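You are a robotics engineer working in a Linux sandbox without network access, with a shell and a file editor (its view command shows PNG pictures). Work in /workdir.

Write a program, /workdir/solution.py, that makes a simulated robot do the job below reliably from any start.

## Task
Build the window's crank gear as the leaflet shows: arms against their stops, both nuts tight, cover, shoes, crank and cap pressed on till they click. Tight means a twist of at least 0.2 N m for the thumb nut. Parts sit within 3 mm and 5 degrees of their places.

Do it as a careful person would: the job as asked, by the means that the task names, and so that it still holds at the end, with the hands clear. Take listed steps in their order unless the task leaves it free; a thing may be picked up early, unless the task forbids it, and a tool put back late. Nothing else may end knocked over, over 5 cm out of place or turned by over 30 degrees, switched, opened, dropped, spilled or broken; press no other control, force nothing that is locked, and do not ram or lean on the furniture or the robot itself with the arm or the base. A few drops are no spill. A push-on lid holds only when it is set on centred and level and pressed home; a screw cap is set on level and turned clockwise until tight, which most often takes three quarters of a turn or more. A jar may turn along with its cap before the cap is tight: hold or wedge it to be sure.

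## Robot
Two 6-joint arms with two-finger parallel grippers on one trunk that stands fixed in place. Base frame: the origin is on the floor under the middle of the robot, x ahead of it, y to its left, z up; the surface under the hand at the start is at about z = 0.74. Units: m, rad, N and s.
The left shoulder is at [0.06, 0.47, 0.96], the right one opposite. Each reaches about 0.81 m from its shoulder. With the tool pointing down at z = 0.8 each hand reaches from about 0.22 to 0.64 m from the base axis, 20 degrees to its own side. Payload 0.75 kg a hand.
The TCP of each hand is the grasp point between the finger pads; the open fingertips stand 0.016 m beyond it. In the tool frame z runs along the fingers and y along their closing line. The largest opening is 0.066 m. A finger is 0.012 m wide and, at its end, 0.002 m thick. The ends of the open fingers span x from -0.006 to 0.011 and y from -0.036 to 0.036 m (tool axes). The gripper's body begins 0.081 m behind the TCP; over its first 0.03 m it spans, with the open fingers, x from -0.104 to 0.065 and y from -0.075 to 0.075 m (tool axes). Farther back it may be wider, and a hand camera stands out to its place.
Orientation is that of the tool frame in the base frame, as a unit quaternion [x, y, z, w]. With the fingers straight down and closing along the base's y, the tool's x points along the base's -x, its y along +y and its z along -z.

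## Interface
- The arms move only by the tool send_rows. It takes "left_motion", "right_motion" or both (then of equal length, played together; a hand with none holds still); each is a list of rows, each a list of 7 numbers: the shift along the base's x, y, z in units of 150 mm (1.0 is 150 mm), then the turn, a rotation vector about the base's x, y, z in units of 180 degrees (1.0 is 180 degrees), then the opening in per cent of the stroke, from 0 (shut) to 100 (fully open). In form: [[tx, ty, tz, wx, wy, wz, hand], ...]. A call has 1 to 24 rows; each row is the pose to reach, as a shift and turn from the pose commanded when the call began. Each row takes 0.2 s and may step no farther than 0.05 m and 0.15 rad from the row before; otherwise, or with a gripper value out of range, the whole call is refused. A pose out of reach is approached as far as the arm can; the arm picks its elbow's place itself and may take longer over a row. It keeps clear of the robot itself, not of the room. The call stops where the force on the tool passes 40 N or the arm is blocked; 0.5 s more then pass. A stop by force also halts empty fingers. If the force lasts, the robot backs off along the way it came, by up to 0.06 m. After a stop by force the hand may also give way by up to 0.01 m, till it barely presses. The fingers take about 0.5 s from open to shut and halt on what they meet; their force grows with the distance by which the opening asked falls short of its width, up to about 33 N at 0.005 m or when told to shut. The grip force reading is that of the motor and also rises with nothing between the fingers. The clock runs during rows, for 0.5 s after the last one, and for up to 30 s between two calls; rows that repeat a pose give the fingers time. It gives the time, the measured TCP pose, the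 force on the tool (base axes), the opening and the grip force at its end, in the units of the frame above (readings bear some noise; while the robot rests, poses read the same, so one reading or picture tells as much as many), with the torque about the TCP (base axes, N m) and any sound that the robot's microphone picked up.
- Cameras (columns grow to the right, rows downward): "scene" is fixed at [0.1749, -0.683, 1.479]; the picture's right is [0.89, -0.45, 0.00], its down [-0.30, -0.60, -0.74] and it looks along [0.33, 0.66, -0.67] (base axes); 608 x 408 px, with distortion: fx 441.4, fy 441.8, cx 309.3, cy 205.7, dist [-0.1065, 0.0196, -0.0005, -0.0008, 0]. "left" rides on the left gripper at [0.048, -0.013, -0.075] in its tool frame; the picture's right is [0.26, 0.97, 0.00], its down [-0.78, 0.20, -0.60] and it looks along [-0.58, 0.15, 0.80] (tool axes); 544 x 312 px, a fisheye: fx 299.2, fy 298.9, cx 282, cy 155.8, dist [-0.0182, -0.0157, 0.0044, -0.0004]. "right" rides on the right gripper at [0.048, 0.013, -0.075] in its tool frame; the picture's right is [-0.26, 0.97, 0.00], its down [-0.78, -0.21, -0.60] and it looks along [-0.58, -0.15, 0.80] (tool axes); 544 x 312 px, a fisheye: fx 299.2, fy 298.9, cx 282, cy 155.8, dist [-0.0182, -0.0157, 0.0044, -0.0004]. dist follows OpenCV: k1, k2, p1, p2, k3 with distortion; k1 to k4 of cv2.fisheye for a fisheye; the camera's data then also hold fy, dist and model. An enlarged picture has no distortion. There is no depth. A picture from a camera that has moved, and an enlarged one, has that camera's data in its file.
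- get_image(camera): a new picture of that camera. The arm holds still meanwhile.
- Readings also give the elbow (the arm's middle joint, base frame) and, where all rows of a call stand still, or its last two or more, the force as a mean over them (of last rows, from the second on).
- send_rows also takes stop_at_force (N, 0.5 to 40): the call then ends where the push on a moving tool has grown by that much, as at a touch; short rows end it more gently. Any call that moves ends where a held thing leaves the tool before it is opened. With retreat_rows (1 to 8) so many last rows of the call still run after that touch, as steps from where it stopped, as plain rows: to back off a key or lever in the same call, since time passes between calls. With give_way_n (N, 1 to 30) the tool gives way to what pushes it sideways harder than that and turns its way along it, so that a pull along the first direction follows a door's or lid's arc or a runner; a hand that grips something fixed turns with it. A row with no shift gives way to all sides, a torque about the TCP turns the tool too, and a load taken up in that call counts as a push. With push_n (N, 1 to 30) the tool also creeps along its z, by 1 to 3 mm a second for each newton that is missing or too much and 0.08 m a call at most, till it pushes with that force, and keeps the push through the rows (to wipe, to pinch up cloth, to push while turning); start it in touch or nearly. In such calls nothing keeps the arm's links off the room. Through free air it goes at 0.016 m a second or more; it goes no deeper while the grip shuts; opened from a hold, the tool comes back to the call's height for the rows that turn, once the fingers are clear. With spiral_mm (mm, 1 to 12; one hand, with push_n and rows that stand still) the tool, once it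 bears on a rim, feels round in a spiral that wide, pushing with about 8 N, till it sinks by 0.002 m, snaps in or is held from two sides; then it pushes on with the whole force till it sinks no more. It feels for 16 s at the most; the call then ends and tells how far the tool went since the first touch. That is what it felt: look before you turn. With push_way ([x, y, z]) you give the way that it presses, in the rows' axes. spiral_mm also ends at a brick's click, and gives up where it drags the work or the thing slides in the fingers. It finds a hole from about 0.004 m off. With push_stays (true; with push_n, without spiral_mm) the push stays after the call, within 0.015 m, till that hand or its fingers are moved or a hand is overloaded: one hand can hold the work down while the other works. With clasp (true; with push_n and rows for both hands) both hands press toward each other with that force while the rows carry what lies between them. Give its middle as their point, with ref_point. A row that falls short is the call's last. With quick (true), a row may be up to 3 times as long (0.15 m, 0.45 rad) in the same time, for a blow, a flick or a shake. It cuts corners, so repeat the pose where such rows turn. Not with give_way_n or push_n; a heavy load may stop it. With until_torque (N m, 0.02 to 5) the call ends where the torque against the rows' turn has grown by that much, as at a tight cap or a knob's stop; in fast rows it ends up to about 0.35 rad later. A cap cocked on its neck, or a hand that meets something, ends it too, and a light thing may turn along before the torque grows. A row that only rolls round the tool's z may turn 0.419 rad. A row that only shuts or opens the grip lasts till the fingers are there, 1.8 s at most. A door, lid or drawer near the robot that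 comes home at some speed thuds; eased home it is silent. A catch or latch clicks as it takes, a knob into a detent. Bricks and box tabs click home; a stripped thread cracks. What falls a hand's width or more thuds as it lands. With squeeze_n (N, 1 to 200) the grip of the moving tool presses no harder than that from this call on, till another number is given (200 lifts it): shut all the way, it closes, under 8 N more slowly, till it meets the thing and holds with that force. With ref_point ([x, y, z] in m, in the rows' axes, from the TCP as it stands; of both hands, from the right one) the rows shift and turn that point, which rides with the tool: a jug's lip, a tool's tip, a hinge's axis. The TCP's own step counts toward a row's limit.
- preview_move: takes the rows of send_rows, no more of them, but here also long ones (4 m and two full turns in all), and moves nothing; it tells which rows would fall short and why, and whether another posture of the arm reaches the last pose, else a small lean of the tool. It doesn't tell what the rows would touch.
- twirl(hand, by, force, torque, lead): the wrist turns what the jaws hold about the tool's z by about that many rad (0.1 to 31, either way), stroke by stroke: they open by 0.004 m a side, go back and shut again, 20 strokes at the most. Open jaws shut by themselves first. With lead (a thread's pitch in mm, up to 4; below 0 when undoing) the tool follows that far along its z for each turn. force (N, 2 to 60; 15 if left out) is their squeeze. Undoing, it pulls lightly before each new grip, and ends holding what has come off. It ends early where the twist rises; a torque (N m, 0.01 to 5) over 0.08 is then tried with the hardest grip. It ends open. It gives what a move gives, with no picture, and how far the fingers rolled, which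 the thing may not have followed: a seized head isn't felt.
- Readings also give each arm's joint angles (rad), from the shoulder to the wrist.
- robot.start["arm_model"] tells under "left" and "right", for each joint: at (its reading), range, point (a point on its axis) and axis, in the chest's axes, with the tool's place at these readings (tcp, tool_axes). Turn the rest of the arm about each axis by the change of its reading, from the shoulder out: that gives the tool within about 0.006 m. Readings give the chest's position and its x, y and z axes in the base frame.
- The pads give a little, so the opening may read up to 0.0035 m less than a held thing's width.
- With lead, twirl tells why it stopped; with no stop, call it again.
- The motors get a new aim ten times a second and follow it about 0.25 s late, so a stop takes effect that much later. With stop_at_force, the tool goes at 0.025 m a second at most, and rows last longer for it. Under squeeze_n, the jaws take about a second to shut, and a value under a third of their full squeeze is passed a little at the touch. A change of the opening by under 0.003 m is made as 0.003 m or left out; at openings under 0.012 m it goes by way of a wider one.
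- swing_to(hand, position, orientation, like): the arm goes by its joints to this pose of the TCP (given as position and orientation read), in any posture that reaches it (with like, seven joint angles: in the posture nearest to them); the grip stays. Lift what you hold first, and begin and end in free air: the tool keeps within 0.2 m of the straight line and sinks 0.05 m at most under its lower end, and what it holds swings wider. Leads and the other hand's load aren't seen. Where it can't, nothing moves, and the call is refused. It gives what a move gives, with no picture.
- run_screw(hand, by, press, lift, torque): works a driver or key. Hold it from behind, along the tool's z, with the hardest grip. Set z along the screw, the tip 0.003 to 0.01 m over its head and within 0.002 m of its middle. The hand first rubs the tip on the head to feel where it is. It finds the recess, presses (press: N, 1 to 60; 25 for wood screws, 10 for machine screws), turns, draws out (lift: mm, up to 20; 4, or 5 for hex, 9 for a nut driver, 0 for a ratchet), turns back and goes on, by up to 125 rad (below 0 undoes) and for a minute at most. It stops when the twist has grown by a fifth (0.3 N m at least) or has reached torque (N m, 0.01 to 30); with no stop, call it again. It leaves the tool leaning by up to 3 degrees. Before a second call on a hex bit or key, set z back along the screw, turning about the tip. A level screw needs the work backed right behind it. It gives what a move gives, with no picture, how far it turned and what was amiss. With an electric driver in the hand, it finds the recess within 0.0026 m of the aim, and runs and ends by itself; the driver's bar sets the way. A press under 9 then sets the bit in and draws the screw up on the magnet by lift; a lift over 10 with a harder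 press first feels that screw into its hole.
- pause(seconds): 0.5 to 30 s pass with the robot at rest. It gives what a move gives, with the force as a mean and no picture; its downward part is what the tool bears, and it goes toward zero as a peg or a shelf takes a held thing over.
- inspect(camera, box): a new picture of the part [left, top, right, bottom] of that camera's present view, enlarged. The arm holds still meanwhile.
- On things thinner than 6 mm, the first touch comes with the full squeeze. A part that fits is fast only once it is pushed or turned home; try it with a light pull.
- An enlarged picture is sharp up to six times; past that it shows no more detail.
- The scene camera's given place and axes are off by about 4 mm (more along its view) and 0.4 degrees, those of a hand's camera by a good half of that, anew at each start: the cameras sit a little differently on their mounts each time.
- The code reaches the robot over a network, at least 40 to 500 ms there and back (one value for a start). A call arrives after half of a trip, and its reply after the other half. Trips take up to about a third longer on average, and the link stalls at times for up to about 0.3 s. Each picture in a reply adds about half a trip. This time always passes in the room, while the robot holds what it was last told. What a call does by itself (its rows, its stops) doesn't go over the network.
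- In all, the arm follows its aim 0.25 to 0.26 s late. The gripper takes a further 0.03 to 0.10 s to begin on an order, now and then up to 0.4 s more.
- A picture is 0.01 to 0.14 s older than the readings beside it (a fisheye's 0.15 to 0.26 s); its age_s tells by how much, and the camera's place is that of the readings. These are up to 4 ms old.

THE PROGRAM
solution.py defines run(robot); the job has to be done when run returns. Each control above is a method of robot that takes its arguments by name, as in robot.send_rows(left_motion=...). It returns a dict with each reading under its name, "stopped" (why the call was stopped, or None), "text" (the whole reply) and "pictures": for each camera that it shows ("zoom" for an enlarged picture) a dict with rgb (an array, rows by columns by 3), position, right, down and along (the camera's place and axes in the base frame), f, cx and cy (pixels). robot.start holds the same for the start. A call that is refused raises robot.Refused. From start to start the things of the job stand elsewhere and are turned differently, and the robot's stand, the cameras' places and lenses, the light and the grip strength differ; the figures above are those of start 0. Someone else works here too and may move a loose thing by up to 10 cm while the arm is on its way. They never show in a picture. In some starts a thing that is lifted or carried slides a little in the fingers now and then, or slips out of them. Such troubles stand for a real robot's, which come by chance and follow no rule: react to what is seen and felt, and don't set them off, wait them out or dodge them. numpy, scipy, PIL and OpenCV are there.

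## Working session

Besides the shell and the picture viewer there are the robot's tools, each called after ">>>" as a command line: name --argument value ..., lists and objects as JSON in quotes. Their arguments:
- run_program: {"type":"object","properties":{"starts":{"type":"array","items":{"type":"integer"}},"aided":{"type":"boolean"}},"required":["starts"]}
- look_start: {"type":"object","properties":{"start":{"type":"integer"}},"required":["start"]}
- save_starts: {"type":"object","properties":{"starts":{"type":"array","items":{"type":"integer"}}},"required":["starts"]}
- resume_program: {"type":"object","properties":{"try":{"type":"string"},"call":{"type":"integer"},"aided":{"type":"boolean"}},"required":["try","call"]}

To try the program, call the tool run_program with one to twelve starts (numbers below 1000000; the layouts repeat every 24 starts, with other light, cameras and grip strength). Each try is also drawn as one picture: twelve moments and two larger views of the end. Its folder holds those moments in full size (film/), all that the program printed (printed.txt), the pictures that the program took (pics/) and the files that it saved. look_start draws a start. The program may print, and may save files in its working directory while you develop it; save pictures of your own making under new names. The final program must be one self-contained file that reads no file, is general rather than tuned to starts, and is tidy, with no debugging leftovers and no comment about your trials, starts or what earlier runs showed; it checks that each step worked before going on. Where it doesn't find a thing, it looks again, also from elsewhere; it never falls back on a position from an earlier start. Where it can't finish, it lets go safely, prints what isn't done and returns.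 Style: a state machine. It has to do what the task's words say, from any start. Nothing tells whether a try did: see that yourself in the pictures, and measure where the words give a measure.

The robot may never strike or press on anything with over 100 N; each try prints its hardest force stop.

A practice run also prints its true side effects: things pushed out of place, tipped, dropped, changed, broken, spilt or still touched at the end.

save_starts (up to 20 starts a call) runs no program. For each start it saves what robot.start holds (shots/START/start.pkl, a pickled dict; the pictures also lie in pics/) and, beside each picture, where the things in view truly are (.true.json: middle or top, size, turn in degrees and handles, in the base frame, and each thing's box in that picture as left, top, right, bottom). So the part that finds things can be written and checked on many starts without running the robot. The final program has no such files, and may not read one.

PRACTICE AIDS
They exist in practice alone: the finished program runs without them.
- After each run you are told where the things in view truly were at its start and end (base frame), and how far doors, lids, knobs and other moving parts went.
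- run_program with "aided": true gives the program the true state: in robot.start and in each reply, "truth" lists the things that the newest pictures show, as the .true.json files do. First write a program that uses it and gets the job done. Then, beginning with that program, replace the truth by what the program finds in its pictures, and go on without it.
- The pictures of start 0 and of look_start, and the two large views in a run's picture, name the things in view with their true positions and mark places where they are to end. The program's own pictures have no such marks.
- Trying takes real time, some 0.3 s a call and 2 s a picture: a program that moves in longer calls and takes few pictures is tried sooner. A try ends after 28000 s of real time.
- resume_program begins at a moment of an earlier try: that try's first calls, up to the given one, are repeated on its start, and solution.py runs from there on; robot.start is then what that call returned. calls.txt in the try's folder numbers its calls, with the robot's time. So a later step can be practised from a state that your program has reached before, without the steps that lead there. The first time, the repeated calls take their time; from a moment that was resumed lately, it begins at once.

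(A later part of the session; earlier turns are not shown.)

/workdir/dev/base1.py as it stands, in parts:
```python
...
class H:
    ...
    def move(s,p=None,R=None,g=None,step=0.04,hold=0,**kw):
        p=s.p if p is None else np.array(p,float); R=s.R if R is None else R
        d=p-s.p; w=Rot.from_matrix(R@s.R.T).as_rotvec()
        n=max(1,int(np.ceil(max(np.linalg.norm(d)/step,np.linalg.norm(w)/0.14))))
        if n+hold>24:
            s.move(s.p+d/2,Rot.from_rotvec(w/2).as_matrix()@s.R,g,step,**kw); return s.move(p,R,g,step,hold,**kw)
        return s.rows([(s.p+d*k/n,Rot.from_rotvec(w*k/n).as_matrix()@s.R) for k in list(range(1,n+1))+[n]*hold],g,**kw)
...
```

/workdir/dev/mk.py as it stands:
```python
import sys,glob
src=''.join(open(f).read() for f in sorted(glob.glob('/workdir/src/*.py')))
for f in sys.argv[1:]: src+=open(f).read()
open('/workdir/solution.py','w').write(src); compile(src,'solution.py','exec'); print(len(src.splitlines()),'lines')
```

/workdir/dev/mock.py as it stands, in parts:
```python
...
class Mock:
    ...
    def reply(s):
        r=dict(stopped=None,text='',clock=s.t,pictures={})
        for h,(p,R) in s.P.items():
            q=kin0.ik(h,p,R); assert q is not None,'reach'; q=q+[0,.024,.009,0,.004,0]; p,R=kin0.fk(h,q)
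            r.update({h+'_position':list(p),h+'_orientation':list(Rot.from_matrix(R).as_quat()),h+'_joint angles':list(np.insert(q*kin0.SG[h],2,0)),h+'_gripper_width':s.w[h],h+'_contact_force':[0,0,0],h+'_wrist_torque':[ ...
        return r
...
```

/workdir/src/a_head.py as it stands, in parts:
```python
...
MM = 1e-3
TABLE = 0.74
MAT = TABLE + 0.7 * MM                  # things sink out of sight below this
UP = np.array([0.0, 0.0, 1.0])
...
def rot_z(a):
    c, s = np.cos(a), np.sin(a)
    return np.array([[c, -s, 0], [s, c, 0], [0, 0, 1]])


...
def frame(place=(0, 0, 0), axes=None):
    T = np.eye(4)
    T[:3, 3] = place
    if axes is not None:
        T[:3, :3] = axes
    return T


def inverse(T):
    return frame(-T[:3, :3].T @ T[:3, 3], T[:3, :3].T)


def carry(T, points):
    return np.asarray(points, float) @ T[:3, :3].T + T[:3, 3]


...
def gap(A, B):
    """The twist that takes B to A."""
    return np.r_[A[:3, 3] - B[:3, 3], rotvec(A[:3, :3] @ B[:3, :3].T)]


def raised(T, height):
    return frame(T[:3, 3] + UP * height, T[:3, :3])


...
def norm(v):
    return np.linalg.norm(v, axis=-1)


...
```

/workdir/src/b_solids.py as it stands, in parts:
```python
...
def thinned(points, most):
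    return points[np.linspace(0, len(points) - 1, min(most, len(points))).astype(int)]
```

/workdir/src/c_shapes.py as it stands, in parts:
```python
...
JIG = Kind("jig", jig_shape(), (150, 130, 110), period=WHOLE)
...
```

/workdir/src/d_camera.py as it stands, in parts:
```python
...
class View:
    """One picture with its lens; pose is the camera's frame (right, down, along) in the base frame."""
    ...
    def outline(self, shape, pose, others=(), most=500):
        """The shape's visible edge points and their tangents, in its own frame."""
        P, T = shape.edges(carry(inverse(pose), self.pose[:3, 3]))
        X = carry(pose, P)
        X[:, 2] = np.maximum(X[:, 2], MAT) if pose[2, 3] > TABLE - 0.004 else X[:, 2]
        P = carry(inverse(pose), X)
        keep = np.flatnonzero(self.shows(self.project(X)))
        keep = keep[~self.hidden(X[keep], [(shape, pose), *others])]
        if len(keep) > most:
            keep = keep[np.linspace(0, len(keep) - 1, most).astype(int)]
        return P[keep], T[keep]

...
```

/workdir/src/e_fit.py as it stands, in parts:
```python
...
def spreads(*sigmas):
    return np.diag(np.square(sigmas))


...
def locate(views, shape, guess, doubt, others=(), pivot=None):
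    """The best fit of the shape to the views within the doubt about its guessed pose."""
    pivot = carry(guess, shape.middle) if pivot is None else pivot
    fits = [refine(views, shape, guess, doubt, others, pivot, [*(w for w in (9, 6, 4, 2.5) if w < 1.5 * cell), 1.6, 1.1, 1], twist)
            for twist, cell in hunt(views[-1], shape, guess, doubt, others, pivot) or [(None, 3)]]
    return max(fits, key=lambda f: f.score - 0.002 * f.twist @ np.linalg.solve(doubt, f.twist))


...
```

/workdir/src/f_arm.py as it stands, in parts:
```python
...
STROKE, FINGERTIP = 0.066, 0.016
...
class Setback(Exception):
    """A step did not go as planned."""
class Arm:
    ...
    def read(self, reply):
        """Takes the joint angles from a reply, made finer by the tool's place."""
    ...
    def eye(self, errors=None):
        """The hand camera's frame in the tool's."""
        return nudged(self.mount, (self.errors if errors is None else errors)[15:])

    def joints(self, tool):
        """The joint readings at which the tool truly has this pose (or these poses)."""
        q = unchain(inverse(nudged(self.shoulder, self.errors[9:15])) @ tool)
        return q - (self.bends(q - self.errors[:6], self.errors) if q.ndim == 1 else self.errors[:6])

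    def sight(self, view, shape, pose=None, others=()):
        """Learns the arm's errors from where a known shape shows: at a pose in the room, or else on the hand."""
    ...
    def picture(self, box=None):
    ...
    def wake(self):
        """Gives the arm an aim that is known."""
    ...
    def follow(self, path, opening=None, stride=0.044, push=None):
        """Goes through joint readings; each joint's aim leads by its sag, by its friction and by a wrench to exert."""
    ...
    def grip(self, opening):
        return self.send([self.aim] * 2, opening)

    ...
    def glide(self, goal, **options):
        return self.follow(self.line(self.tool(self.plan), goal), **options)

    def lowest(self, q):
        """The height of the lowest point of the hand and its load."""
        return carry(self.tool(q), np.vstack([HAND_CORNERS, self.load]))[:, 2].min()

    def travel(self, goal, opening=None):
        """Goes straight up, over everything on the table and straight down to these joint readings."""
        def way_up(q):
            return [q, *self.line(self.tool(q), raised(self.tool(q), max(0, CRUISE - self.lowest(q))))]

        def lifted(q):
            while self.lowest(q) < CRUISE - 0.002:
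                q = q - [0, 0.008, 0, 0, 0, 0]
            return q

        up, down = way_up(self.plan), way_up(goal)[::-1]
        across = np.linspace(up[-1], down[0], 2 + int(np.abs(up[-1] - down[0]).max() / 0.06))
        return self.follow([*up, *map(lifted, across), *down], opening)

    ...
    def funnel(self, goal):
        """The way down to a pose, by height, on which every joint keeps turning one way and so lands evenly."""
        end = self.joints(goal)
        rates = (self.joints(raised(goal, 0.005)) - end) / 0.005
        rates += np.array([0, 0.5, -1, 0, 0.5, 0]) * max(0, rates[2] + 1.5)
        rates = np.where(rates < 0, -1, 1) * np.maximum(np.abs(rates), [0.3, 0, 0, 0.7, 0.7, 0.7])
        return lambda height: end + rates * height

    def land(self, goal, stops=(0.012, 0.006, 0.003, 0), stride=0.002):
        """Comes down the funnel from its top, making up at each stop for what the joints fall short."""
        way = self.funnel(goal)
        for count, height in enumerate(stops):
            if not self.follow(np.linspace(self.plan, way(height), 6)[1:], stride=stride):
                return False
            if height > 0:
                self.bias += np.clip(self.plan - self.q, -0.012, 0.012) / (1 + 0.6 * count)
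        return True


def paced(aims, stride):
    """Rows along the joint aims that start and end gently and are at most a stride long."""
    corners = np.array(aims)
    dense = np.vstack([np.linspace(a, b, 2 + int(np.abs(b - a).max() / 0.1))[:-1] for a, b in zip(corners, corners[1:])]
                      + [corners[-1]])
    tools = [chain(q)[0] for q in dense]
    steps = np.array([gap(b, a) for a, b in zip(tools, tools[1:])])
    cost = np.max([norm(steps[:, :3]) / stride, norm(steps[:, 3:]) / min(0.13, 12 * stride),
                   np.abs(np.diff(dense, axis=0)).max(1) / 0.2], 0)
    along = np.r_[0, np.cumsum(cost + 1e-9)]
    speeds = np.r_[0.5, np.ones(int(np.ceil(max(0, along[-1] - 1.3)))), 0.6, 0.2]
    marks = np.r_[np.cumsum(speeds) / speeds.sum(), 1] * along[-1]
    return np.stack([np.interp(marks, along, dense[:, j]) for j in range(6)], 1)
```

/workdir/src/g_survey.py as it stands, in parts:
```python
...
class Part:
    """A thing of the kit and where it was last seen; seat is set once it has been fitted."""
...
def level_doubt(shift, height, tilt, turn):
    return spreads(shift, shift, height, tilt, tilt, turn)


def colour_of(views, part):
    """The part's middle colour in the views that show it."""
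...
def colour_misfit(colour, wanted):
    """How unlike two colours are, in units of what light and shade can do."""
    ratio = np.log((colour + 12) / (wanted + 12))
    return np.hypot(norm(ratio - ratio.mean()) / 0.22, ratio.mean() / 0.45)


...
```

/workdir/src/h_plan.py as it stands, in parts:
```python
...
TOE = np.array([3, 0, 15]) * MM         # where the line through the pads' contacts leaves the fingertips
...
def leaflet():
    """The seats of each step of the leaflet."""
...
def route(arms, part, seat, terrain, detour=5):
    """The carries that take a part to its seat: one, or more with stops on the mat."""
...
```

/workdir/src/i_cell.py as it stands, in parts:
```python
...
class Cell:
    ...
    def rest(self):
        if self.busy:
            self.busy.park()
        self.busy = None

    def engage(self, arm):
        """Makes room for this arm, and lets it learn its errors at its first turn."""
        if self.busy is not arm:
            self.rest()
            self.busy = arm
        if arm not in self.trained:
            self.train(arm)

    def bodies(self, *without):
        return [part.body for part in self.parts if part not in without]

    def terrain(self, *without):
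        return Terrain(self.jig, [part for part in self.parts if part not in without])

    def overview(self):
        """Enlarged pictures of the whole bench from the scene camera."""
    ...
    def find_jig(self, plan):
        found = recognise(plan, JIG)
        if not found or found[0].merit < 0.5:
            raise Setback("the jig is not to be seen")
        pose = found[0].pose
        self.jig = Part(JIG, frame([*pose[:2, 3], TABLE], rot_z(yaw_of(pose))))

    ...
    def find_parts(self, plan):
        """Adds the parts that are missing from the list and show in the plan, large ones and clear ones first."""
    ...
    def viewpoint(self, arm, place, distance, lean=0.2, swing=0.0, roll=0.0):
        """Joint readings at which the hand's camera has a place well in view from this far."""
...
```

View /tmp/m.png

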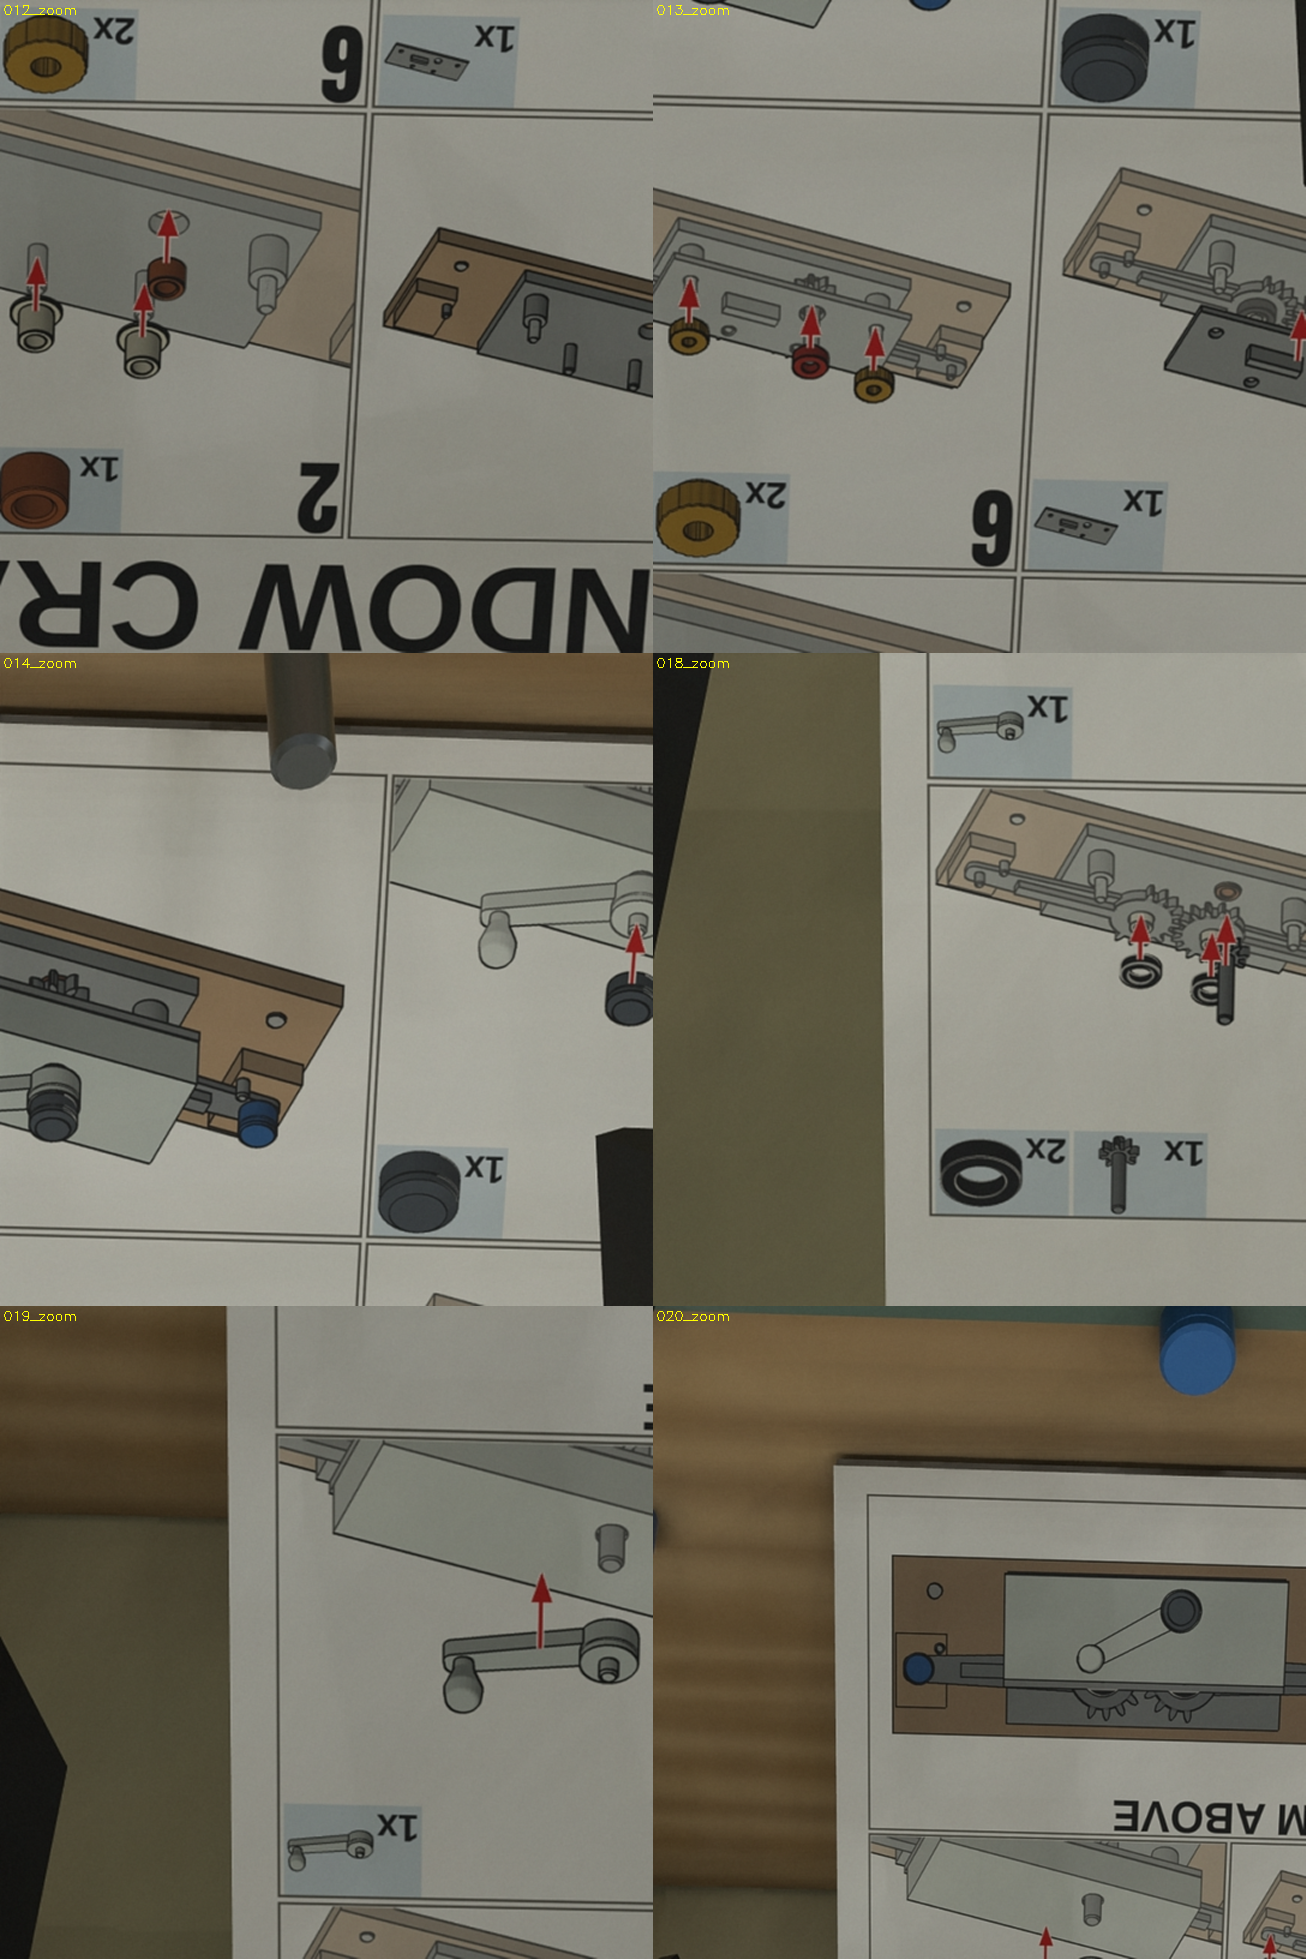

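```bash
cd /workdir && python - <<'E'
import re
def sub(f,a,b):
    s=open(f).read(); assert a in s,(f,a); open(f,'w').write(s.replace(a,b))
sub('src/a_head.py',"MAT = TABLE + 0.7 * MM                  # things sink out of sight below this","MAT = 0.7 * MM                          # so much of a thing's foot is hidden in the mat")
sub('src/d_camera.py',"X[:, 2] = np.maximum(X[:, 2], MAT) if pose[2, 3] > TABLE - 0.004 else X[:, 2]",
"if X[:, 2].min() < TABLE + 0.006:\n            X[:, 2] = np.maximum(X[:, 2], X[:, 2].min() + MAT)")
s=open('src/f_arm.py').read()
i=s.index("    def land("); j=s.index("def paced")
s=s[:i]+'''    def land(self, goal, top=0.012):
        """Comes down the funnel to a pose, making up on the way for what the joints fall short."""
        way = self.funnel(goal)
        self.glide(self.tool(way(top + 0.004)), stride=0.012)
        for height, gain in ((0.6 * top, 0.6), (0.25 * top, 0.4), (0, 0)):
            self.follow(np.linspace(self.plan, way(height), 6)[1:], stride=0.004)
            self.bias += gain * np.clip(self.plan - self.q, -0.012, 0.012)
        return gap(self.tool(), goal)

    def ease(self):
        """Stops pushing, wherever the arm has got to."""
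        self.plan, self.lead, self.bias = self.q, np.zeros(6), np.zeros(6)
        self.follow([self.q])


'''+s[j:]
s=s.replace('''        up, down = way_up(self.plan)''','''        self.bias = np.zeros(6)
        up, down = way_up(self.plan)''')
open('src/f_arm.py','w').write(s)
E
cat > src/j_handling.py <<'E'


# ---------------------------------------------------------------- taking and placing

class Search:
    """Where a hole may be, relative to where it was expected, after the tries that missed it."""

    def __init__(self, heading, play=0.7 * MM):
        ticks = np.arange(-5, 5.1, 0.25) * MM
        self.spots = np.stack(np.meshgrid(ticks, ticks), -1).reshape(-1, 2)
        away = norm(self.spots @ rot_z(heading)[:2, :2] / [0.7 * MM, 0.45 * MM])
        self.chances, self.play = (1 + away ** 2 / 4) ** -3, play

    def miss(self, offset):
        self.chances *= 1 - 0.8 * np.exp(-(norm(self.spots - offset) / self.play) ** 4)

    def best(self):
        return self.spots[cv2.GaussianBlur(self.chances.reshape(41, 41), (0, 0), 2.5).argmax()]


class Handler(Cell):
    """Takes parts up and puts them down, by the eye in the hand."""

    def __init__(self, robot):
        super().__init__(robot)
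        self.part, self.grasp, self.seen = None, None, None

    @property
    def held(self):
        """The held part's pose in the tool's frame."""
        return self.busy.eye() @ self.seen

    def carried(self, q=None):
        return self.busy.tool(q) @ self.held

    def spot(self, arm, part):
        """Looks at a loose part from above. False if it is not where it was."""
        kind = part.kind
        q = self.viewpoint(arm, part.middle, 0.2 + 0.6 * kind.shape.radius)
        arm.travel(q, STROKE)
        view = arm.picture()
        fit = locate([view], kind.shape, part.pose, level_doubt(0.005, 0.001, 0.004, 0.06 if kind.period else 1e-4),
                     [self.jig.body, *self.bodies(part)])
        misfit = colour_misfit(colour_of([view], Part(kind, fit.pose)), kind.colour)
        note("spot", view, [(kind, fit.pose)], score=fit.score, twist=fit.twist, misfit=misfit)  # dev
        if fit.score < 0.5 or misfit > 4:
            return False
        part.pose = fit.pose
        return True

    def take(self, part, move):
        """Closes the fingers on a part that lies where it was spotted, and lifts it."""
        arm, grasp, kind = move.arm, move.grasp, part.kind
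        others, views, pose = [self.jig.body, *self.bodies(part)], [], move.start
        doubt = level_doubt(0.002, 0.0015, 0.006, 0.02 if kind.period else 1e-4)

        def look():
            views.append(arm.picture())
            fit = locate(views, kind.shape, move.start, doubt, others)
            note("take", views[-1], [(kind, fit.pose)], score=fit.score, twist=fit.twist, sd=np.sqrt(np.diag(fit.doubt)))  # dev
            if fit.score < 0.45:
                raise Setback(f"the {kind.name} is not under the hand")
            return fit.pose

        tool = pose @ grasp.pose
        clear = carry(pose, kind.shape.cloud)[:, 2].max() - carry(tool, grasp.points)[:, 2].min() + 0.008
        arm.travel(arm.joints(raised(tool, clear + 0.015) @ frame([0, 0, -0.025])), grasp.opening)
        pose = look()
        arm.glide(raised(pose @ grasp.pose, clear), stride=0.015)
        pose = look()
        for _ in range(4):
            miss = arm.land(pose @ grasp.pose)
            pose = look()
            miss = gap(arm.tool(), pose @ grasp.pose)
            note("landed", miss=miss)  # dev
            if norm(miss[:2]) < 1.5 * MM and abs(miss[2]) < 1.5 * MM:
                break
        arm.grip(0)
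        note("closed", width=arm.width, want=grasp.width, force=arm.reply[arm.side + "_finger_force"], moved=gap(arm.tool(), arm.tool(views[-1].q)))  # dev
        if not -4.5 * MM < arm.width - grasp.width < 1.5 * MM:
            raise Setback(f"the fingers missed the {kind.name}")
        tool = arm.tool()
        held = inverse(tool) @ pose
        held[1, 3] = inverse(grasp.pose)[1, 3]
        self.part, self.grasp, self.seen = part, grasp, inverse(arm.eye()) @ held
        arm.load = carry(held, thinned(kind.shape.cloud, 200))
        self.study(arm.picture())  # dev
        arm.glide(raised(tool, 0.03), stride=0.015)
        self.study(arm.picture())

    def study(self, view):
        """Finds how the part sits in the fingers."""
        kind = self.part.kind
        guess = view.pose @ self.seen
        doubt = spreads(*[0.0005] * 3, 0.015, 0.015, 0.02 if kind.period else 1e-4)
        pivot = carry(self.busy.tool(view.q), TOE)
        fit = locate([view], kind.shape, guess, doubt, pivot=pivot)
        loose = locate([view], kind.shape, guess, 25 * doubt, pivot=pivot)
        note("study", view, [(kind, fit.pose)], score=fit.score, twist=fit.twist, loose=loose.twist, lscore=loose.score, width=self.busy.width)  # dev
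        self.seen = inverse(view.pose) @ fit.pose
        self.part.pose = fit.pose

    def bearings(self):
        """Takes a picture at the jig, for the arm's errors and for the part in the hand."""
        arm = self.busy
        view = arm.picture()
        if self.part:
            self.study(view)
        fit = arm.sight(view, *self.jig.body, self.bodies())
        note("sight", view, [(JIG, self.jig.pose)], **(dict(score=fit.score, twist=fit.twist, count=fit.count) if fit else {}))  # dev
        return view

    def descend(self, goal, depth):
        """Lowers the held part along the upright through a pose until it is held up. Gives its height over the pose."""
        arm = self.busy
        while True:
            planned = self.carried(arm.plan)[2, 3] - goal[2, 3]
            height = self.carried()[2, 3] - goal[2, 3]
            note("down", planned=planned, off=gap(self.carried(), goal), force=arm.force, sound=arm.reply.get("sound"))  # dev
            if height - planned > 4 * MM or planned < depth + 0.1 * MM:
                return height
            arm.glide(raised(goal, max(planned - 3.5 * MM, depth)) @ inverse(self.held), stride=0.003)

    def insert(self, seat, goal):
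        """Brings the held part down onto its seat, feeling for the hole where it is held up."""
        arm = self.busy
        arm.travel(arm.joints(raised(goal, seat.mouth + 0.028) @ inverse(self.held)))
        self.bearings()
        arm.glide(raised(goal, seat.mouth + 0.014) @ inverse(self.held), stride=0.015)
        self.bearings()
        search, gate = Search(np.arctan2(*arm.tool()[1::-1, 2])), seat.mouth
        for _ in range(12):
            aim = frame([*search.best(), 0]) @ goal
            miss = arm.land(raised(aim, gate + 1 * MM) @ inverse(self.held), 0.008)
            note("peck", aim=search.best(), miss=miss)  # dev
            first = self.carried()[:2, 3] - goal[:2, 3]
            height = self.descend(aim, seat.drop if seat.drop else -5 * MM)
            self.bearings()  # dev
            if height < seat.drop + 3 * MM:
                return
            search.miss(first)
            gate = height
        raise Setback(f"the {seat.kind.name} does not go in")

    def let_go(self):
        arm, part = self.busy, self.part
        part.pose = self.carried()
        arm.ease()
        arm.grip(self.grasp.release)
        self.part, arm.load = None, np.empty((0, 3))
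        clear = carry(part.pose, part.kind.shape.cloud)[:, 2].max() - arm.lowest(arm.q) + 0.008
        arm.glide(raised(arm.tool(), clear), stride=0.01)

    def set_down(self, goal):
        arm = self.busy
        arm.travel(arm.joints(raised(goal, 0.015) @ inverse(self.held)))
        self.study(arm.picture())
        arm.land(raised(goal, 2 * MM) @ inverse(self.held), 0.008)
        self.descend(goal, -4 * MM)
        part = self.part
        self.let_go()
        part.pose = frame([*part.pose[:2, 3], goal[2, 3]], goal[:3, :3])
E
cat > dev/rec.py <<'E'


import pickle, time, traceback, os
LOG = []
def strip(r):
    r = dict(r)
    if r.get('pictures'): r['pictures'] = {k: {a: b for a, b in p.items() if a != 'rgb'} for k, p in r['pictures'].items()}
    return r
class Rec:
    n = 0; pics = 0; clock = 0
    def __init__(s, robot): s.robot = robot; s.start = robot.start; s.Refused = robot.Refused; LOG.append(('start', {}, strip(robot.start), 0))
    def __getattr__(s, n):
        f = getattr(s.robot, n)
        def g(**kw):
            r = f(**kw); Rec.n += 1; LOG.append((n, kw, strip(r), Rec.n)); Rec.clock = r.get('clock', Rec.clock)
            if r.get('stopped') or 'heard' in r.get('text', '') or 'sound' in r.get('text', ''): note('event', stopped=r.get('stopped'), text=[l for l in r['text'].splitlines() if 'sound' in l or 'heard' in l])
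            return r
        return g
_vi = View.__init__
def _vinit(s, p): _vi(s, p); s.call = Rec.n
View.__init__ = _vinit
def fmt(v):
    if isinstance(v, np.ndarray): return '[' + ' '.join(f'{x:.1f}' for x in v.ravel() * (1e3 if np.abs(v).max(initial=0) < .5 else 1)) + ']'
    if isinstance(v, float): return f'{v*1e3:.1f}m' if abs(v) < .1 else f'{v:.2f}'
    return str(v)
def note(tag, view=None, items=(), **kw):
    line = f'{Rec.n} {Rec.clock:.0f}s {tag} ' + ' '.join(f'{k}={fmt(v)}' for k, v in kw.items() if v is not None)
    with open('notes.txt', 'a') as f: f.write(line + '\n')
    if view is not None: kw.update(call=view.call, cam=view.pose.copy(), q=getattr(view, 'q', None), items=[(k.name, p.copy()) for k, p in items], blockers=[T for _, T in view.blockers])
    LOG.append(('note', kw, tag, Rec.n))
def save(): pickle.dump(LOG, open('log.pkl', 'wb'))
E
cat > /tmp/run.py <<'E'

def run(robot):
    robot=Rec(robot)
    try:
        c=Handler(robot); c.wake(); plan=c.overview(); c.find_jig(plan); c.find_parts(plan); note('jig',pose=c.jig.pose[:3,3],n=len(c.parts))
        for step in leaflet()[:3]:
            for seat in step:
                loose=[p for p in c.parts if p.kind is seat.kind and p.seat is None]
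                part=min(loose,key=lambda p:route(c.arms,p,seat,c.terrain(p))[1])
                while not part.seat:
                    moves,price=route(c.arms,part,seat,c.terrain(part)); c.engage(moves[0].arm)
                    if not c.spot(c.busy,part): raise Setback('lost')
                    moves,price=route(c.arms,part,seat,c.terrain(part)); m=moves[0]; c.engage(m.arm)
                    note('=====',kind=seat.kind.name,moves=[(x.arm.side,round(float(x.price),1)) for x in moves],lean=float(np.degrees(np.arccos(-m.grasp.pose[2,2]))))
                    c.take(part,m)
                    if len(moves)>1: c.set_down(m.goal); continue
                    goal=raised(m.goal,-seat.drop); c.insert(seat,goal); c.let_go(); part.seat=seat; part.pose=goal
                    v=c.bearings(); f=locate([v],part.kind.shape,goal,spreads(.001,.001,.002,.02,.02,.03 if part.kind.period else 1e-4),[c.jig.body,*c.bodies(part)],goal[:3,3])
                    note('check',v,[(part.kind,f.pose)],score=f.score,twist=f.twist)
        c.rest()
    except Exception: note('EXC',t=traceback.format_exc()); print(traceback.format_exc()[-400:])
    finally: save()
E
python dev/mk.py dev/rec.py /tmp/run.py
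```

```text
1492 lines
```

>>> run_program --starts '[0,4]'

```text
start 0: the program ran to its end; ended at 373 s after 212 calls; force stops 0; side effects: op bush0 is still touched; picture: runs/015_start0/film.png
truly, at the start (base frame, m): pivot bushing middle [0.626, 0.18, 0.749], turned 168.0 degrees; toothed window arm middle [0.328, -0.254, 0.746], turned -95.0 degrees; spacer ring middle [0.632, -0.302, 0.744], turned -59.0 degrees; pivot bushing middle [0.451, -0.109, 0.749], turned 104.0 degrees; toothed window arm middle [0.455, -0.262, 0.746], turned -77.0 degrees; spacer ring middle [0.406, -0.116, 0.744], turned -100.0 degrees; bronze foot bearing middle [0.423, 0.126, 0.746], turned 40.0 degrees; pinion spindle middle [0.632, 0.024, 0.776], turned -155.0 degrees; gear top plate middle [0.316, 0.164, 0.748], turned -114.0 degrees; spindle collar middle [0.417, 0.205, 0.747], turned -23.0 degrees; track shoe middle [0.644, -0.164, 0.746], turned -63.0 degrees; thumb nut middle [0.434, 0.022, 0.747], turned 13.0 degrees; track shoe middle [0.704, -0.32, 0.746], turned 6.0 degrees; thumb nut middle [0.475, -0.021, 0.747], turned 173.0 degrees; gear cover middle [0.323, -0.061, 0.752], turned -86.0 degrees; spare window crank middle [0.471, 0.209, 0.755], turned -103.0 degrees
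truly, at the end (base frame, m): pivot bushing middle [0.55, -0.013, 0.794], turned 153.0 degrees; toothed window arm middle [0.328, -0.254, 0.746], turned -95.0 degrees; spacer ring middle [0.632, -0.302, 0.744], turned -59.0 degrees; pivot bushing middle [0.553, -0.063, 0.771], turned 94.0 degrees; toothed window arm middle [0.455, -0.262, 0.746], turned -77.0 degrees; spacer ring middle [0.406, -0.116, 0.744], turned -100.0 degrees; bronze foot bearing middle [0.517, -0.018, 0.758], turned 42.0 degrees; pinion spindle middle [0.632, 0.024, 0.776], turned -155.0 degrees; gear top plate middle [0.316, 0.164, 0.748], turned -114.0 degrees; spindle collar middle [0.417, 0.205, 0.747], turned -23.0 degrees; track shoe middle [0.644, -0.164, 0.746], turned -63.0 degrees; thumb nut middle [0.434, 0.022, 0.747], turned 13.0 degrees; track shoe middle [0.704, -0.32, 0.746], turned 6.0 degrees; thumb nut middle [0.475, -0.021, 0.747], turned 173.0 degrees; gear cover middle [0.323, -0.061, 0.752], turned -86.0 degrees; spare window crank middle [0.471, 0.209, 0.755], turned -103.0 degrees
Traceback (most recent call last):
  File "solution.py", line 1487, in run
    goal=raised(m.goal,-seat.drop); c.insert(seat,goal); c.let_go(); part.seat=seat; part.pose=goal
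                                    ~~~~~~~~^^^^^^^^^^^
  File "solution.py", line 1420, in insert
    raise Setback(f"the {seat.kind.name} does not go in")
<run_path>.Setback: the bushing does not go in

start 4: the program ran to its end; ended at 310 s after 204 calls; force stops 0; side effects: none; picture: runs/015_start4/film.png
truly, at the start (base frame, m): pivot bushing middle [0.388, -0.007, 0.749], turned -136.0 degrees; toothed window arm middle [0.323, -0.287, 0.746], turned -86.0 degrees; spacer ring middle [0.678, -0.279, 0.744], turned 118.0 degrees; pivot bushing middle [0.433, 0.002, 0.749], turned 16.0 degrees; toothed window arm middle [0.436, -0.286, 0.746], turned -93.0 degrees; spacer ring middle [0.266, -0.114, 0.744], turned -93.0 degrees; bronze foot bearing middle [0.394, -0.137, 0.746], turned 120.0 degrees; pinion spindle middle [0.458, 0.195, 0.776], turned 43.0 degrees; gear top plate middle [0.36, 0.177, 0.748], turned -90.0 degrees; spindle collar middle [0.436, -0.134, 0.747], turned -57.0 degrees; track shoe middle [0.564, -0.278, 0.746], turned -117.0 degrees; thumb nut middle [0.421, -0.069, 0.747], turned 4.0 degrees; track shoe middle [0.686, -0.35, 0.746], turned -63.0 degrees; thumb nut middle [0.478, -0.081, 0.747], turned -46.0 degrees; gear cover middle [0.328, -0.099, 0.752], turned -90.0 degrees; spare window crank middle [0.422, 0.118, 0.755], turned -86.0 degrees
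truly, at the end (base frame, m): pivot bushing middle [0.553, -0.065, 0.771], turned -135.0 degrees; toothed window arm middle [0.323, -0.287, 0.746], turned -86.0 degrees; spacer ring middle [0.678, -0.279, 0.744], turned 118.0 degrees; pivot bushing middle [0.554, -0.114, 0.771], turned 9.0 degrees; toothed window arm middle [0.554, -0.16, 0.77], turned -90.0 degrees; spacer ring middle [0.266, -0.114, 0.744], turned -93.0 degrees; bronze foot bearing middle [0.516, -0.069, 0.763], turned 110.0 degrees; pinion spindle middle [0.458, 0.195, 0.776], turned 43.0 degrees; gear top plate middle [0.36, 0.177, 0.748], turned -90.0 degrees; spindle collar middle [0.436, -0.134, 0.747], turned -57.0 degrees; thumb nut middle [0.421, -0.069, 0.747], turned 4.0 degrees; track shoe middle [0.686, -0.35, 0.746], turned -63.0 degrees; thumb nut middle [0.478, -0.081, 0.747], turned -46.0 degrees; gear cover middle [0.328, -0.099, 0.752], turned -90.0 degrees; spare window crank middle [0.422, 0.118, 0.755], turned -86.0 degrees; crank cap middle [0.421, 0.046, 0.746], turned -180.0 degrees
   return self.follow([*up, *map(lifted, across), *down], opening)
           ~~~~~~~~~~~^^^^^^^^^^^^^^^^^^^^^^^^^^^^^^^^^^^^^^^^^^^^^
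  File "solution.py", line 759, in follow
    self.lead, self.plan = np.clip(self.lead + 10 * (q - self.plan), -SLACK, SLACK), q
                                                     ~~^~~~~~~~~~~
TypeError: unsupported operand type(s) for -: 'NoneType' and 'float'
```

```bash
cd /workdir && grep -v "EXC\|^ \|^$" runs/015_start4/notes.txt | cut -c1-190 | head -150
```

```text
20 12s jig pose=[0.5 -0.1 0.7] n=17
30 67s spot score=0.67 twist=[1.5 1.2 -1.5 -0.4 -0.3 -0.0] misfit=0.58
30 67s ===== kind=bearing moves=[('right', 0.1)] lean=17.00
32 70s take score=0.70 twist=[-1.1 -0.7 -0.7 -0.1 2.9 -0.0] sd=[0.3 0.2 0.6 5.4 5.5 0.1]
34 72s take score=0.68 twist=[-1.8 -1.1 1.0 -0.9 8.3 -0.0] sd=[0.2 0.1 0.2 4.7 4.7 0.1]
39 79s take score=0.67 twist=[-1.9 -1.1 1.3 -4.0 14.2 -0.0] sd=[0.1 0.1 0.2 4.2 4.1 0.1]
39 79s landed miss=[-1.0 -0.5 -2.0 0.1 3.4 -2.4]
44 87s take score=0.65 twist=[-1.9 -1.1 1.4 -3.5 17.1 -0.0] sd=[0.1 0.1 0.1 3.8 3.7 0.1]
44 87s landed miss=[1.1 -1.2 -1.3 -2.4 -5.3 -6.1]
49 95s take score=0.65 twist=[-1.8 -1.0 1.2 -3.8 19.9 -0.0] sd=[0.1 0.1 0.1 3.5 3.4 0.1]
49 95s landed miss=[-0.5 -0.1 0.2 3.1 -2.4 -2.3]
50 97s closed width=[14.3] want=16.0m force=32.50 moved=[0.2 -0.4 -0.3 -3.7 -1.9 3.1]
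51 97s study score=0.57 twist=[0.3 -0.4 0.6 -14.9 4.7 0.0] loose=[-0.0 -0.6 0.9 -26.0 7.6 0.0] lscore=0.59 width=[14.3]
53 99s study score=0.74 twist=[0.5 0.3 -0.2 5.2 -14.0 0.0] loose=[1.2 0.5 -1.0 -0.4 -15.8 0.0] lscore=0.76 width=[14.1]
55 102s study score=0.71 twist=[0.4 0.1 -0.5 -2.7 2.5 0.0] loose=[1.2 0.3 -1.4 -7.7 10.4 0.0] lscore=0.73 width=[14.1]
55 102s sight score=0.75 twist=[-0.6 0.5 -0.2 -0.7 1.2 1.7] count=500
57 104s study score=0.68 twist=[0.1 0.1 -0.2 -3.7 5.1 0.0] loose=[0.5 0.2 -0.6 -7.1 9.0 0.0] lscore=0.68 width=[14.1]
57 104s sight score=0.73 twist=[-0.0 0.1 0.1 0.1 0.4 0.1] count=500
61 111s peck aim=[0.0 0.0] miss=[0.3 -0.5 -0.2 -2.8 -0.9 1.3]
61 111s down planned=11.0m off=[0.3 -0.6 10.8 -2.8 -0.9 1.3] force=[1.7 1.3 2.0]
62 112s down planned=7.5m off=[-0.0 -0.7 8.6 -3.7 -2.1 3.2] force=[-2.4 -3.1 5.4]
63 114s down planned=5.5m off=[0.1 -0.6 8.5 -3.2 -2.6 3.2] force=[-6.8 -6.9 6.7]
64 114s study score=0.65 twist=[-0.0 -0.0 0.1 3.9 8.3 -0.0] loose=[-0.3 -0.1 0.3 10.9 13.7 -0.0] lscore=0.65 width=[14.1]
64 114s sight score=0.68 twist=[0.1 -0.1 0.0 0.2 -0.4 0.6] count=500
68 119s sight score=0.73 twist=[0.1 -0.2 0.3 -0.2 0.1 -0.3] count=500
68 119s check score=0.38 twist=[-3.6 -1.0 2.7 21.8 -7.8 0.0]
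70 122s spot score=0.86 twist=[2.7 2.2 -2.0 1.1 -1.2 0.0] misfit=0.28
70 122s ===== kind=bushing moves=[('right', 1.1)] lean=17.00
72 125s take score=0.87 twist=[-2.0 -1.0 -0.0 0.3 0.1 0.0] sd=[0.2 0.2 0.5 4.6 4.9 0.1]
74 127s take score=0.82 twist=[-2.2 -1.1 0.2 0.1 -0.0 0.0] sd=[0.1 0.1 0.2 3.7 4.0 0.1]
79 134s take score=0.76 twist=[-2.5 -1.4 1.0 0.5 -4.5 0.0] sd=[0.1 0.1 0.1 3.1 3.5 0.1]
79 134s landed miss=[0.6 0.3 -2.2 -0.5 4.5 -0.5]
84 142s take score=0.74 twist=[-2.4 -1.4 1.1 0.7 -6.9 -0.0] sd=[0.1 0.1 0.1 2.7 3.1 0.1]
84 142s landed miss=[-0.3 -0.2 -0.3 0.3 0.2 4.8]
85 144s closed width=[13.8] want=15.1m force=31.80 moved=[0.5 0.1 0.3 1.0 -0.7 -1.8]
86 144s study score=0.67 twist=[0.8 -0.1 0.6 -5.6 -37.1 0.0] loose=[0.0 -0.5 1.8 6.5 -72.2 0.0] lscore=0.68 width=[13.8]
88 146s study score=0.67 twist=[0.3 0.1 0.0 12.4 -25.4 0.0] loose=[0.3 0.1 0.1 17.8 -35.2 0.0] lscore=0.66 width=[13.8]
90 149s study score=0.57 twist=[0.6 0.5 -0.4 27.6 8.5 0.0] loose=[3.0 1.2 -4.0 5.4 70.2 0.0] lscore=0.60 width=[13.8]
90 149s sight score=0.77 twist=[-0.1 0.3 -0.4 0.6 1.0 -1.1] count=500
92 151s study score=0.62 twist=[-0.1 -0.1 -0.2 17.1 18.3 -0.0] loose=[0.9 0.1 -1.5 4.2 45.7 -0.0] lscore=0.63 width=[13.8]
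92 151s sight score=0.77 twist=[0.2 -0.0 0.3 0.2 -0.4 -0.2] count=500
96 158s peck aim=[0.0 0.0] miss=[0.4 -0.1 -0.1 -0.2 0.3 1.8]
96 158s down planned=24.5m off=[0.4 -0.1 24.4 -0.2 0.3 1.8] force=[1.5 0.1 2.0]
97 159s down planned=21.0m off=[0.3 0.3 21.4 0.6 -0.4 2.5] force=[1.1 -0.2 2.3]
98 161s down planned=17.5m off=[1.2 0.4 20.1 3.0 -5.2 2.8] force=[0.6 1.4 3.8]
99 162s down planned=14.0m off=[1.3 0.7 16.2 3.9 -6.0 3.4] force=[3.0 0.9 2.3]
100 164s down planned=10.5m off=[1.3 0.5 12.7 3.7 -5.7 3.4] force=[0.3 -1.7 2.2]
101 165s down planned=7.0m off=[1.2 0.5 8.7 3.2 -4.9 3.7] force=[1.2 0.4 3.7]
102 166s down planned=3.5m off=[1.4 0.7 5.9 3.8 -5.4 4.0] force=[2.3 0.2 2.1]
103 168s down planned=1.0m off=[1.2 0.5 3.0 3.3 -4.6 4.2] force=[-0.7 -0.6 3.1]
104 168s study score=0.63 twist=[0.1 -0.5 0.0 -13.6 -9.9 -0.0] loose=[0.0 -0.4 0.2 -37.9 58.7 -0.0] lscore=0.64 width=[13.8]
104 168s sight score=0.73 twist=[-0.0 -0.2 0.2 -0.3 0.8 0.5] count=500
108 173s sight score=0.74 twist=[0.2 0.0 0.1 0.3 -0.3 -0.2] count=500
108 173s check score=0.53 twist=[-0.1 -0.5 0.5 -4.5 5.1 0.0]
110 176s spot score=0.85 twist=[2.0 2.8 -2.5 0.7 -2.2 0.0] misfit=0.72
110 176s ===== kind=bushing moves=[('right', 1.2)] lean=24.00
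112 179s take score=0.86 twist=[-1.7 -1.0 0.1 1.7 -5.7 0.0] sd=[0.2 0.2 0.5 4.8 4.8 0.1]
114 181s take score=0.83 twist=[-2.2 -1.5 1.3 3.2 -6.0 0.0] sd=[0.1 0.1 0.2 3.8 3.9 0.1]
119 188s take score=0.80 twist=[-2.2 -1.6 1.4 5.9 -4.3 0.0] sd=[0.1 0.1 0.1 3.3 3.4 0.1]
119 188s landed miss=[0.4 -0.5 -0.0 -1.2 -1.1 -3.4]
120 190s closed width=[13.4] want=15.1m force=31.50 moved=[0.1 0.6 0.5 0.7 -1.9 1.9]
121 190s study score=0.56 twist=[-0.5 -1.3 0.5 4.0 -18.5 0.0] loose=[-1.7 -2.2 2.1 28.9 -55.2 0.0] lscore=0.60 width=[13.4]
123 192s study score=0.59 twist=[0.5 0.2 -0.4 4.8 -7.8 0.0] loose=[2.7 1.8 -3.1 -52.0 67.8 0.0] lscore=0.64 width=[13.4]
125 195s study score=0.67 twist=[0.9 0.4 -0.8 -2.7 11.0 0.0] loose=[2.1 0.9 -2.3 -17.5 52.3 0.0] lscore=0.71 width=[13.4]
125 195s sight score=0.74 twist=[-0.2 0.3 -0.5 -0.5 1.1 0.5] count=500
127 197s study score=0.69 twist=[0.2 0.1 -0.4 -1.4 9.9 0.0] loose=[0.7 0.3 -0.9 -3.8 23.0 0.0] lscore=0.69 width=[13.4]
127 197s sight score=0.70 twist=[0.0 -0.1 0.4 0.2 -0.8 -0.5] count=500
131 204s peck aim=[0.0 0.0] miss=[0.2 -0.2 0.2 -0.9 -0.3 0.7]
131 204s down planned=24.5m off=[0.2 -0.2 24.7 -0.9 -0.3 0.7] force=[0.5 -0.5 2.5]
132 206s down planned=21.0m off=[0.3 0.2 21.5 0.2 -0.9 -0.5] force=[1.0 0.8 3.1]
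133 207s down planned=17.5m off=[1.1 0.9 20.3 3.2 -5.6 0.4] force=[-1.6 -3.1 3.5]
134 208s down planned=14.0m off=[2.2 1.1 16.7 4.6 -10.2 1.0] force=[0.0 -0.7 3.4]
135 210s down planned=10.5m off=[2.2 1.2 14.0 4.4 -9.9 1.1] force=[3.3 1.2 3.0]
136 211s down planned=7.0m off=[2.1 1.4 10.4 6.3 -9.3 0.3] force=[3.6 1.1 3.1]
137 213s down planned=3.5m off=[2.1 1.1 6.4 6.3 -9.2 0.1] force=[1.9 1.5 3.1]
138 214s down planned=1.0m off=[2.3 1.3 4.4 6.7 -9.7 0.1] force=[3.0 2.3 2.6]
139 214s study score=0.59 twist=[0.3 0.1 -0.2 1.9 -8.4 0.0] loose=[1.2 0.6 -1.0 7.0 -6.8 0.0] lscore=0.60 width=[13.4]
139 214s sight score=0.68 twist=[-0.2 0.3 -0.1 -0.3 -0.5 0.1] count=500
143 222s peck aim=[-0.2 0.0] miss=[2.5 0.7 3.7 9.6 -10.4 -1.2]
143 222s down planned=5.4m off=[2.8 0.9 9.1 9.6 -10.4 -1.2] force=[1.7 -1.0 3.3]
144 224s down planned=1.9m off=[2.8 0.9 4.8 7.4 -7.2 -2.8] force=[-3.1 -3.5 4.3]
145 225s down planned=1.0m off=[2.8 0.9 3.6 7.5 -7.3 -2.8] force=[0.8 -0.3 3.8]
146 225s study score=0.58 twist=[0.1 -0.0 -0.0 -1.6 -6.1 -0.0] loose=[0.1 0.0 0.0 -0.1 -9.6 0.0] lscore=0.58 width=[13.3]
146 225s sight score=0.68 twist=[-0.1 -0.1 0.0 -0.4 -0.2 -0.5] count=500
150 230s sight score=0.66 twist=[0.1 0.1 0.3 0.3 0.3 -0.4] count=500
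150 230s check score=0.66 twist=[1.4 0.6 -0.8 14.0 -33.5 -0.0]
152 234s spot score=0.70 twist=[-1.7 -1.7 -0.0 -0.6 -1.2 -7.4] misfit=0.86
152 234s ===== kind=toothed arm moves=[('right', 0.5)] lean=10.00
154 238s take score=0.79 twist=[0.8 -0.3 0.5 -0.7 -2.0 2.6] sd=[0.1 0.3 0.6 5.3 5.1 2.2]
156 241s take score=0.66 twist=[0.6 -0.2 0.4 -0.5 -6.5 -2.1] sd=[0.1 0.2 0.4 4.8 4.6 1.6]
161 247s take score=0.60 twist=[0.7 0.0 0.0 -1.1 -9.3 -2.8] sd=[0.0 0.2 0.3 4.3 4.1 1.3]
161 247s landed miss=[-0.3 0.6 0.9 4.7 3.8 10.8]
162 249s closed width=[7.5] want=7.6m force=31.90 moved=[0.3 0.5 0.2 0.5 -3.2 -2.0]
163 249s study score=0.51 twist=[0.6 0.2 -0.2 2.3 -3.4 11.6] loose=[0.2 -1.2 -2.0 39.8 -127.7 20.4] lscore=0.58 width=[7.5]
165 251s study score=0.60 twist=[-0.1 -0.1 0.7 -6.2 5.2 -7.4] loose=[-0.3 0.4 2.2 19.0 4.4 -4.0] lscore=0.59 width=[7.5]
167 255s study score=0.61 twist=[-0.5 0.3 -0.9 5.7 -7.8 10.6] loose=[-1.1 3.5 -2.1 1.1 -68.7 30.0] lscore=0.63 width=[7.3]
167 255s sight score=0.74 twist=[-0.2 -0.3 -0.9 -1.9 1.4 0.0] count=334
169 257s study score=0.58 twist=[-0.2 0.2 -0.4 11.3 -1.8 12.6] loose=[-0.5 -3.4 -2.1 93.3 -104.5 30.7] lscore=0.68 width=[7.3]
169 257s sight score=0.74 twist=[-0.2 0.1 0.0 -0.6 -0.1 -0.3] count=337
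173 263s peck aim=[0.0 0.0] miss=[-0.3 0.2 -1.4 -0.7 -0.2 -1.7]
173 263s down planned=17.0m off=[-0.2 0.1 15.6 -0.7 -0.2 -1.7] force=[2.8 1.0 0.3]
174 265s down planned=13.5m off=[0.2 0.5 12.7 -0.2 -1.3 -2.4] force=[-0.1 -0.7 1.1]
175 266s down planned=10.0m off=[-0.4 0.2 8.6 -1.9 0.7 1.0] force=[-2.3 -1.0 0.5]
176 268s down planned=6.5m off=[0.0 0.6 5.3 0.4 -0.6 -0.3] force=[2.8 2.5 -0.8]
177 269s down planned=3.0m off=[0.4 1.1 5.0 3.5 -3.3 2.1] force=[-0.1 -0.2 3.0]
178 271s down planned=-0.5m off=[0.3 1.0 4.1 3.2 -2.9 1.9] force=[-3.0 -1.8 7.0]
179 271s study score=0.57 twist=[0.1 0.1 -0.2 5.2 -3.9 -6.5] loose=[-0.2 -3.6 -2.3 40.9 -102.7 4.4] lscore=0.64 width=[7.3]
179 271s sight score=0.71 twist=[0.2 -0.2 0.1 -0.8 -1.4 -0.6] count=334
183 279s peck aim=[0.2 -0.2] miss=[-0.5 1.4 -0.4 2.4 1.4 -0.9]
183 279s down planned=5.1m off=[-0.5 1.5 4.7 2.4 1.4 -0.9] force=[0.5 2.1 0.6]
184 281s down planned=1.6m off=[-0.1 1.7 3.7 3.9 -2.5 2.1] force=[3.6 1.9 4.9]
185 282s down planned=-1.9m off=[-0.0 1.8 3.7 5.6 -2.1 0.9] force=[-5.1 -3.6 8.7]
186 282s study score=0.59 twist=[0.0 0.1 -0.2 0.0 -1.8 0.6] loose=[-0.3 -3.3 -2.5 4.0 -100.0 7.1] lscore=0.66 width=[7.3]
186 282s sight score=0.72 twist=[-0.1 0.3 0.2 -0.2 -0.1 -0.2] count=328
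190 290s peck aim=[0.2 -0.2] miss=[0.2 0.3 -1.4 0.0 -1.0 3.4]
190 290s down planned=4.7m off=[0.1 0.3 3.3 0.0 -1.0 3.4] force=[7.8 4.2 4.5]
191 292s down planned=1.2m off=[0.6 0.7 3.3 5.0 -2.0 1.3] force=[1.8 1.4 6.5]
192 293s down planned=-2.3m off=[0.6 1.0 3.0 5.6 -3.0 1.3] force=[1.1 0.6 7.5]
193 293s study score=0.57 twist=[-0.0 0.2 -0.4 6.1 1.1 3.1] loose=[-0.6 -0.4 -1.7 22.0 -114.7 7.2] lscore=0.70 width=[7.3]
193 293s sight score=0.71 twist=[0.0 -0.1 -0.3 -1.1 -0.4 -0.1] count=332
197 302s peck aim=[0.0 -0.8] miss=[-0.6 0.4 -0.1 -0.2 1.6 0.1]
197 302s down planned=4.0m off=[-0.6 0.4 3.9 -0.2 1.6 0.1] force=[-5.7 -2.6 1.0]
198 303s down planned=0.5m off=[0.4 0.8 3.1 2.2 -3.1 -1.0] force=[-1.1 -0.1 3.3]
199 304s down planned=-3.0m off=[0.6 1.0 2.9 2.7 -4.1 -1.2] force=[-4.3 -1.7 7.1]
200 304s study score=0.57 twist=[-0.0 0.0 0.1 -3.1 -2.7 0.0] loose=[-0.5 -3.1 -1.6 44.1 -101.2 12.8] lscore=0.65 width=[7.3]
200 304s sight score=0.70 twist=[-0.0 0.1 0.2 -0.9 0.3 0.1] count=339
204 310s sight score=0.76 twist=[0.0 -0.1 0.4 1.0 -0.6 -0.9] count=468
204 310s check score=0.60 twist=[1.4 -2.1 2.5 -0.9 -11.8 -16.7]
TypeError: unsupported operand type(s) for -: 'NoneType' and 'float'
```

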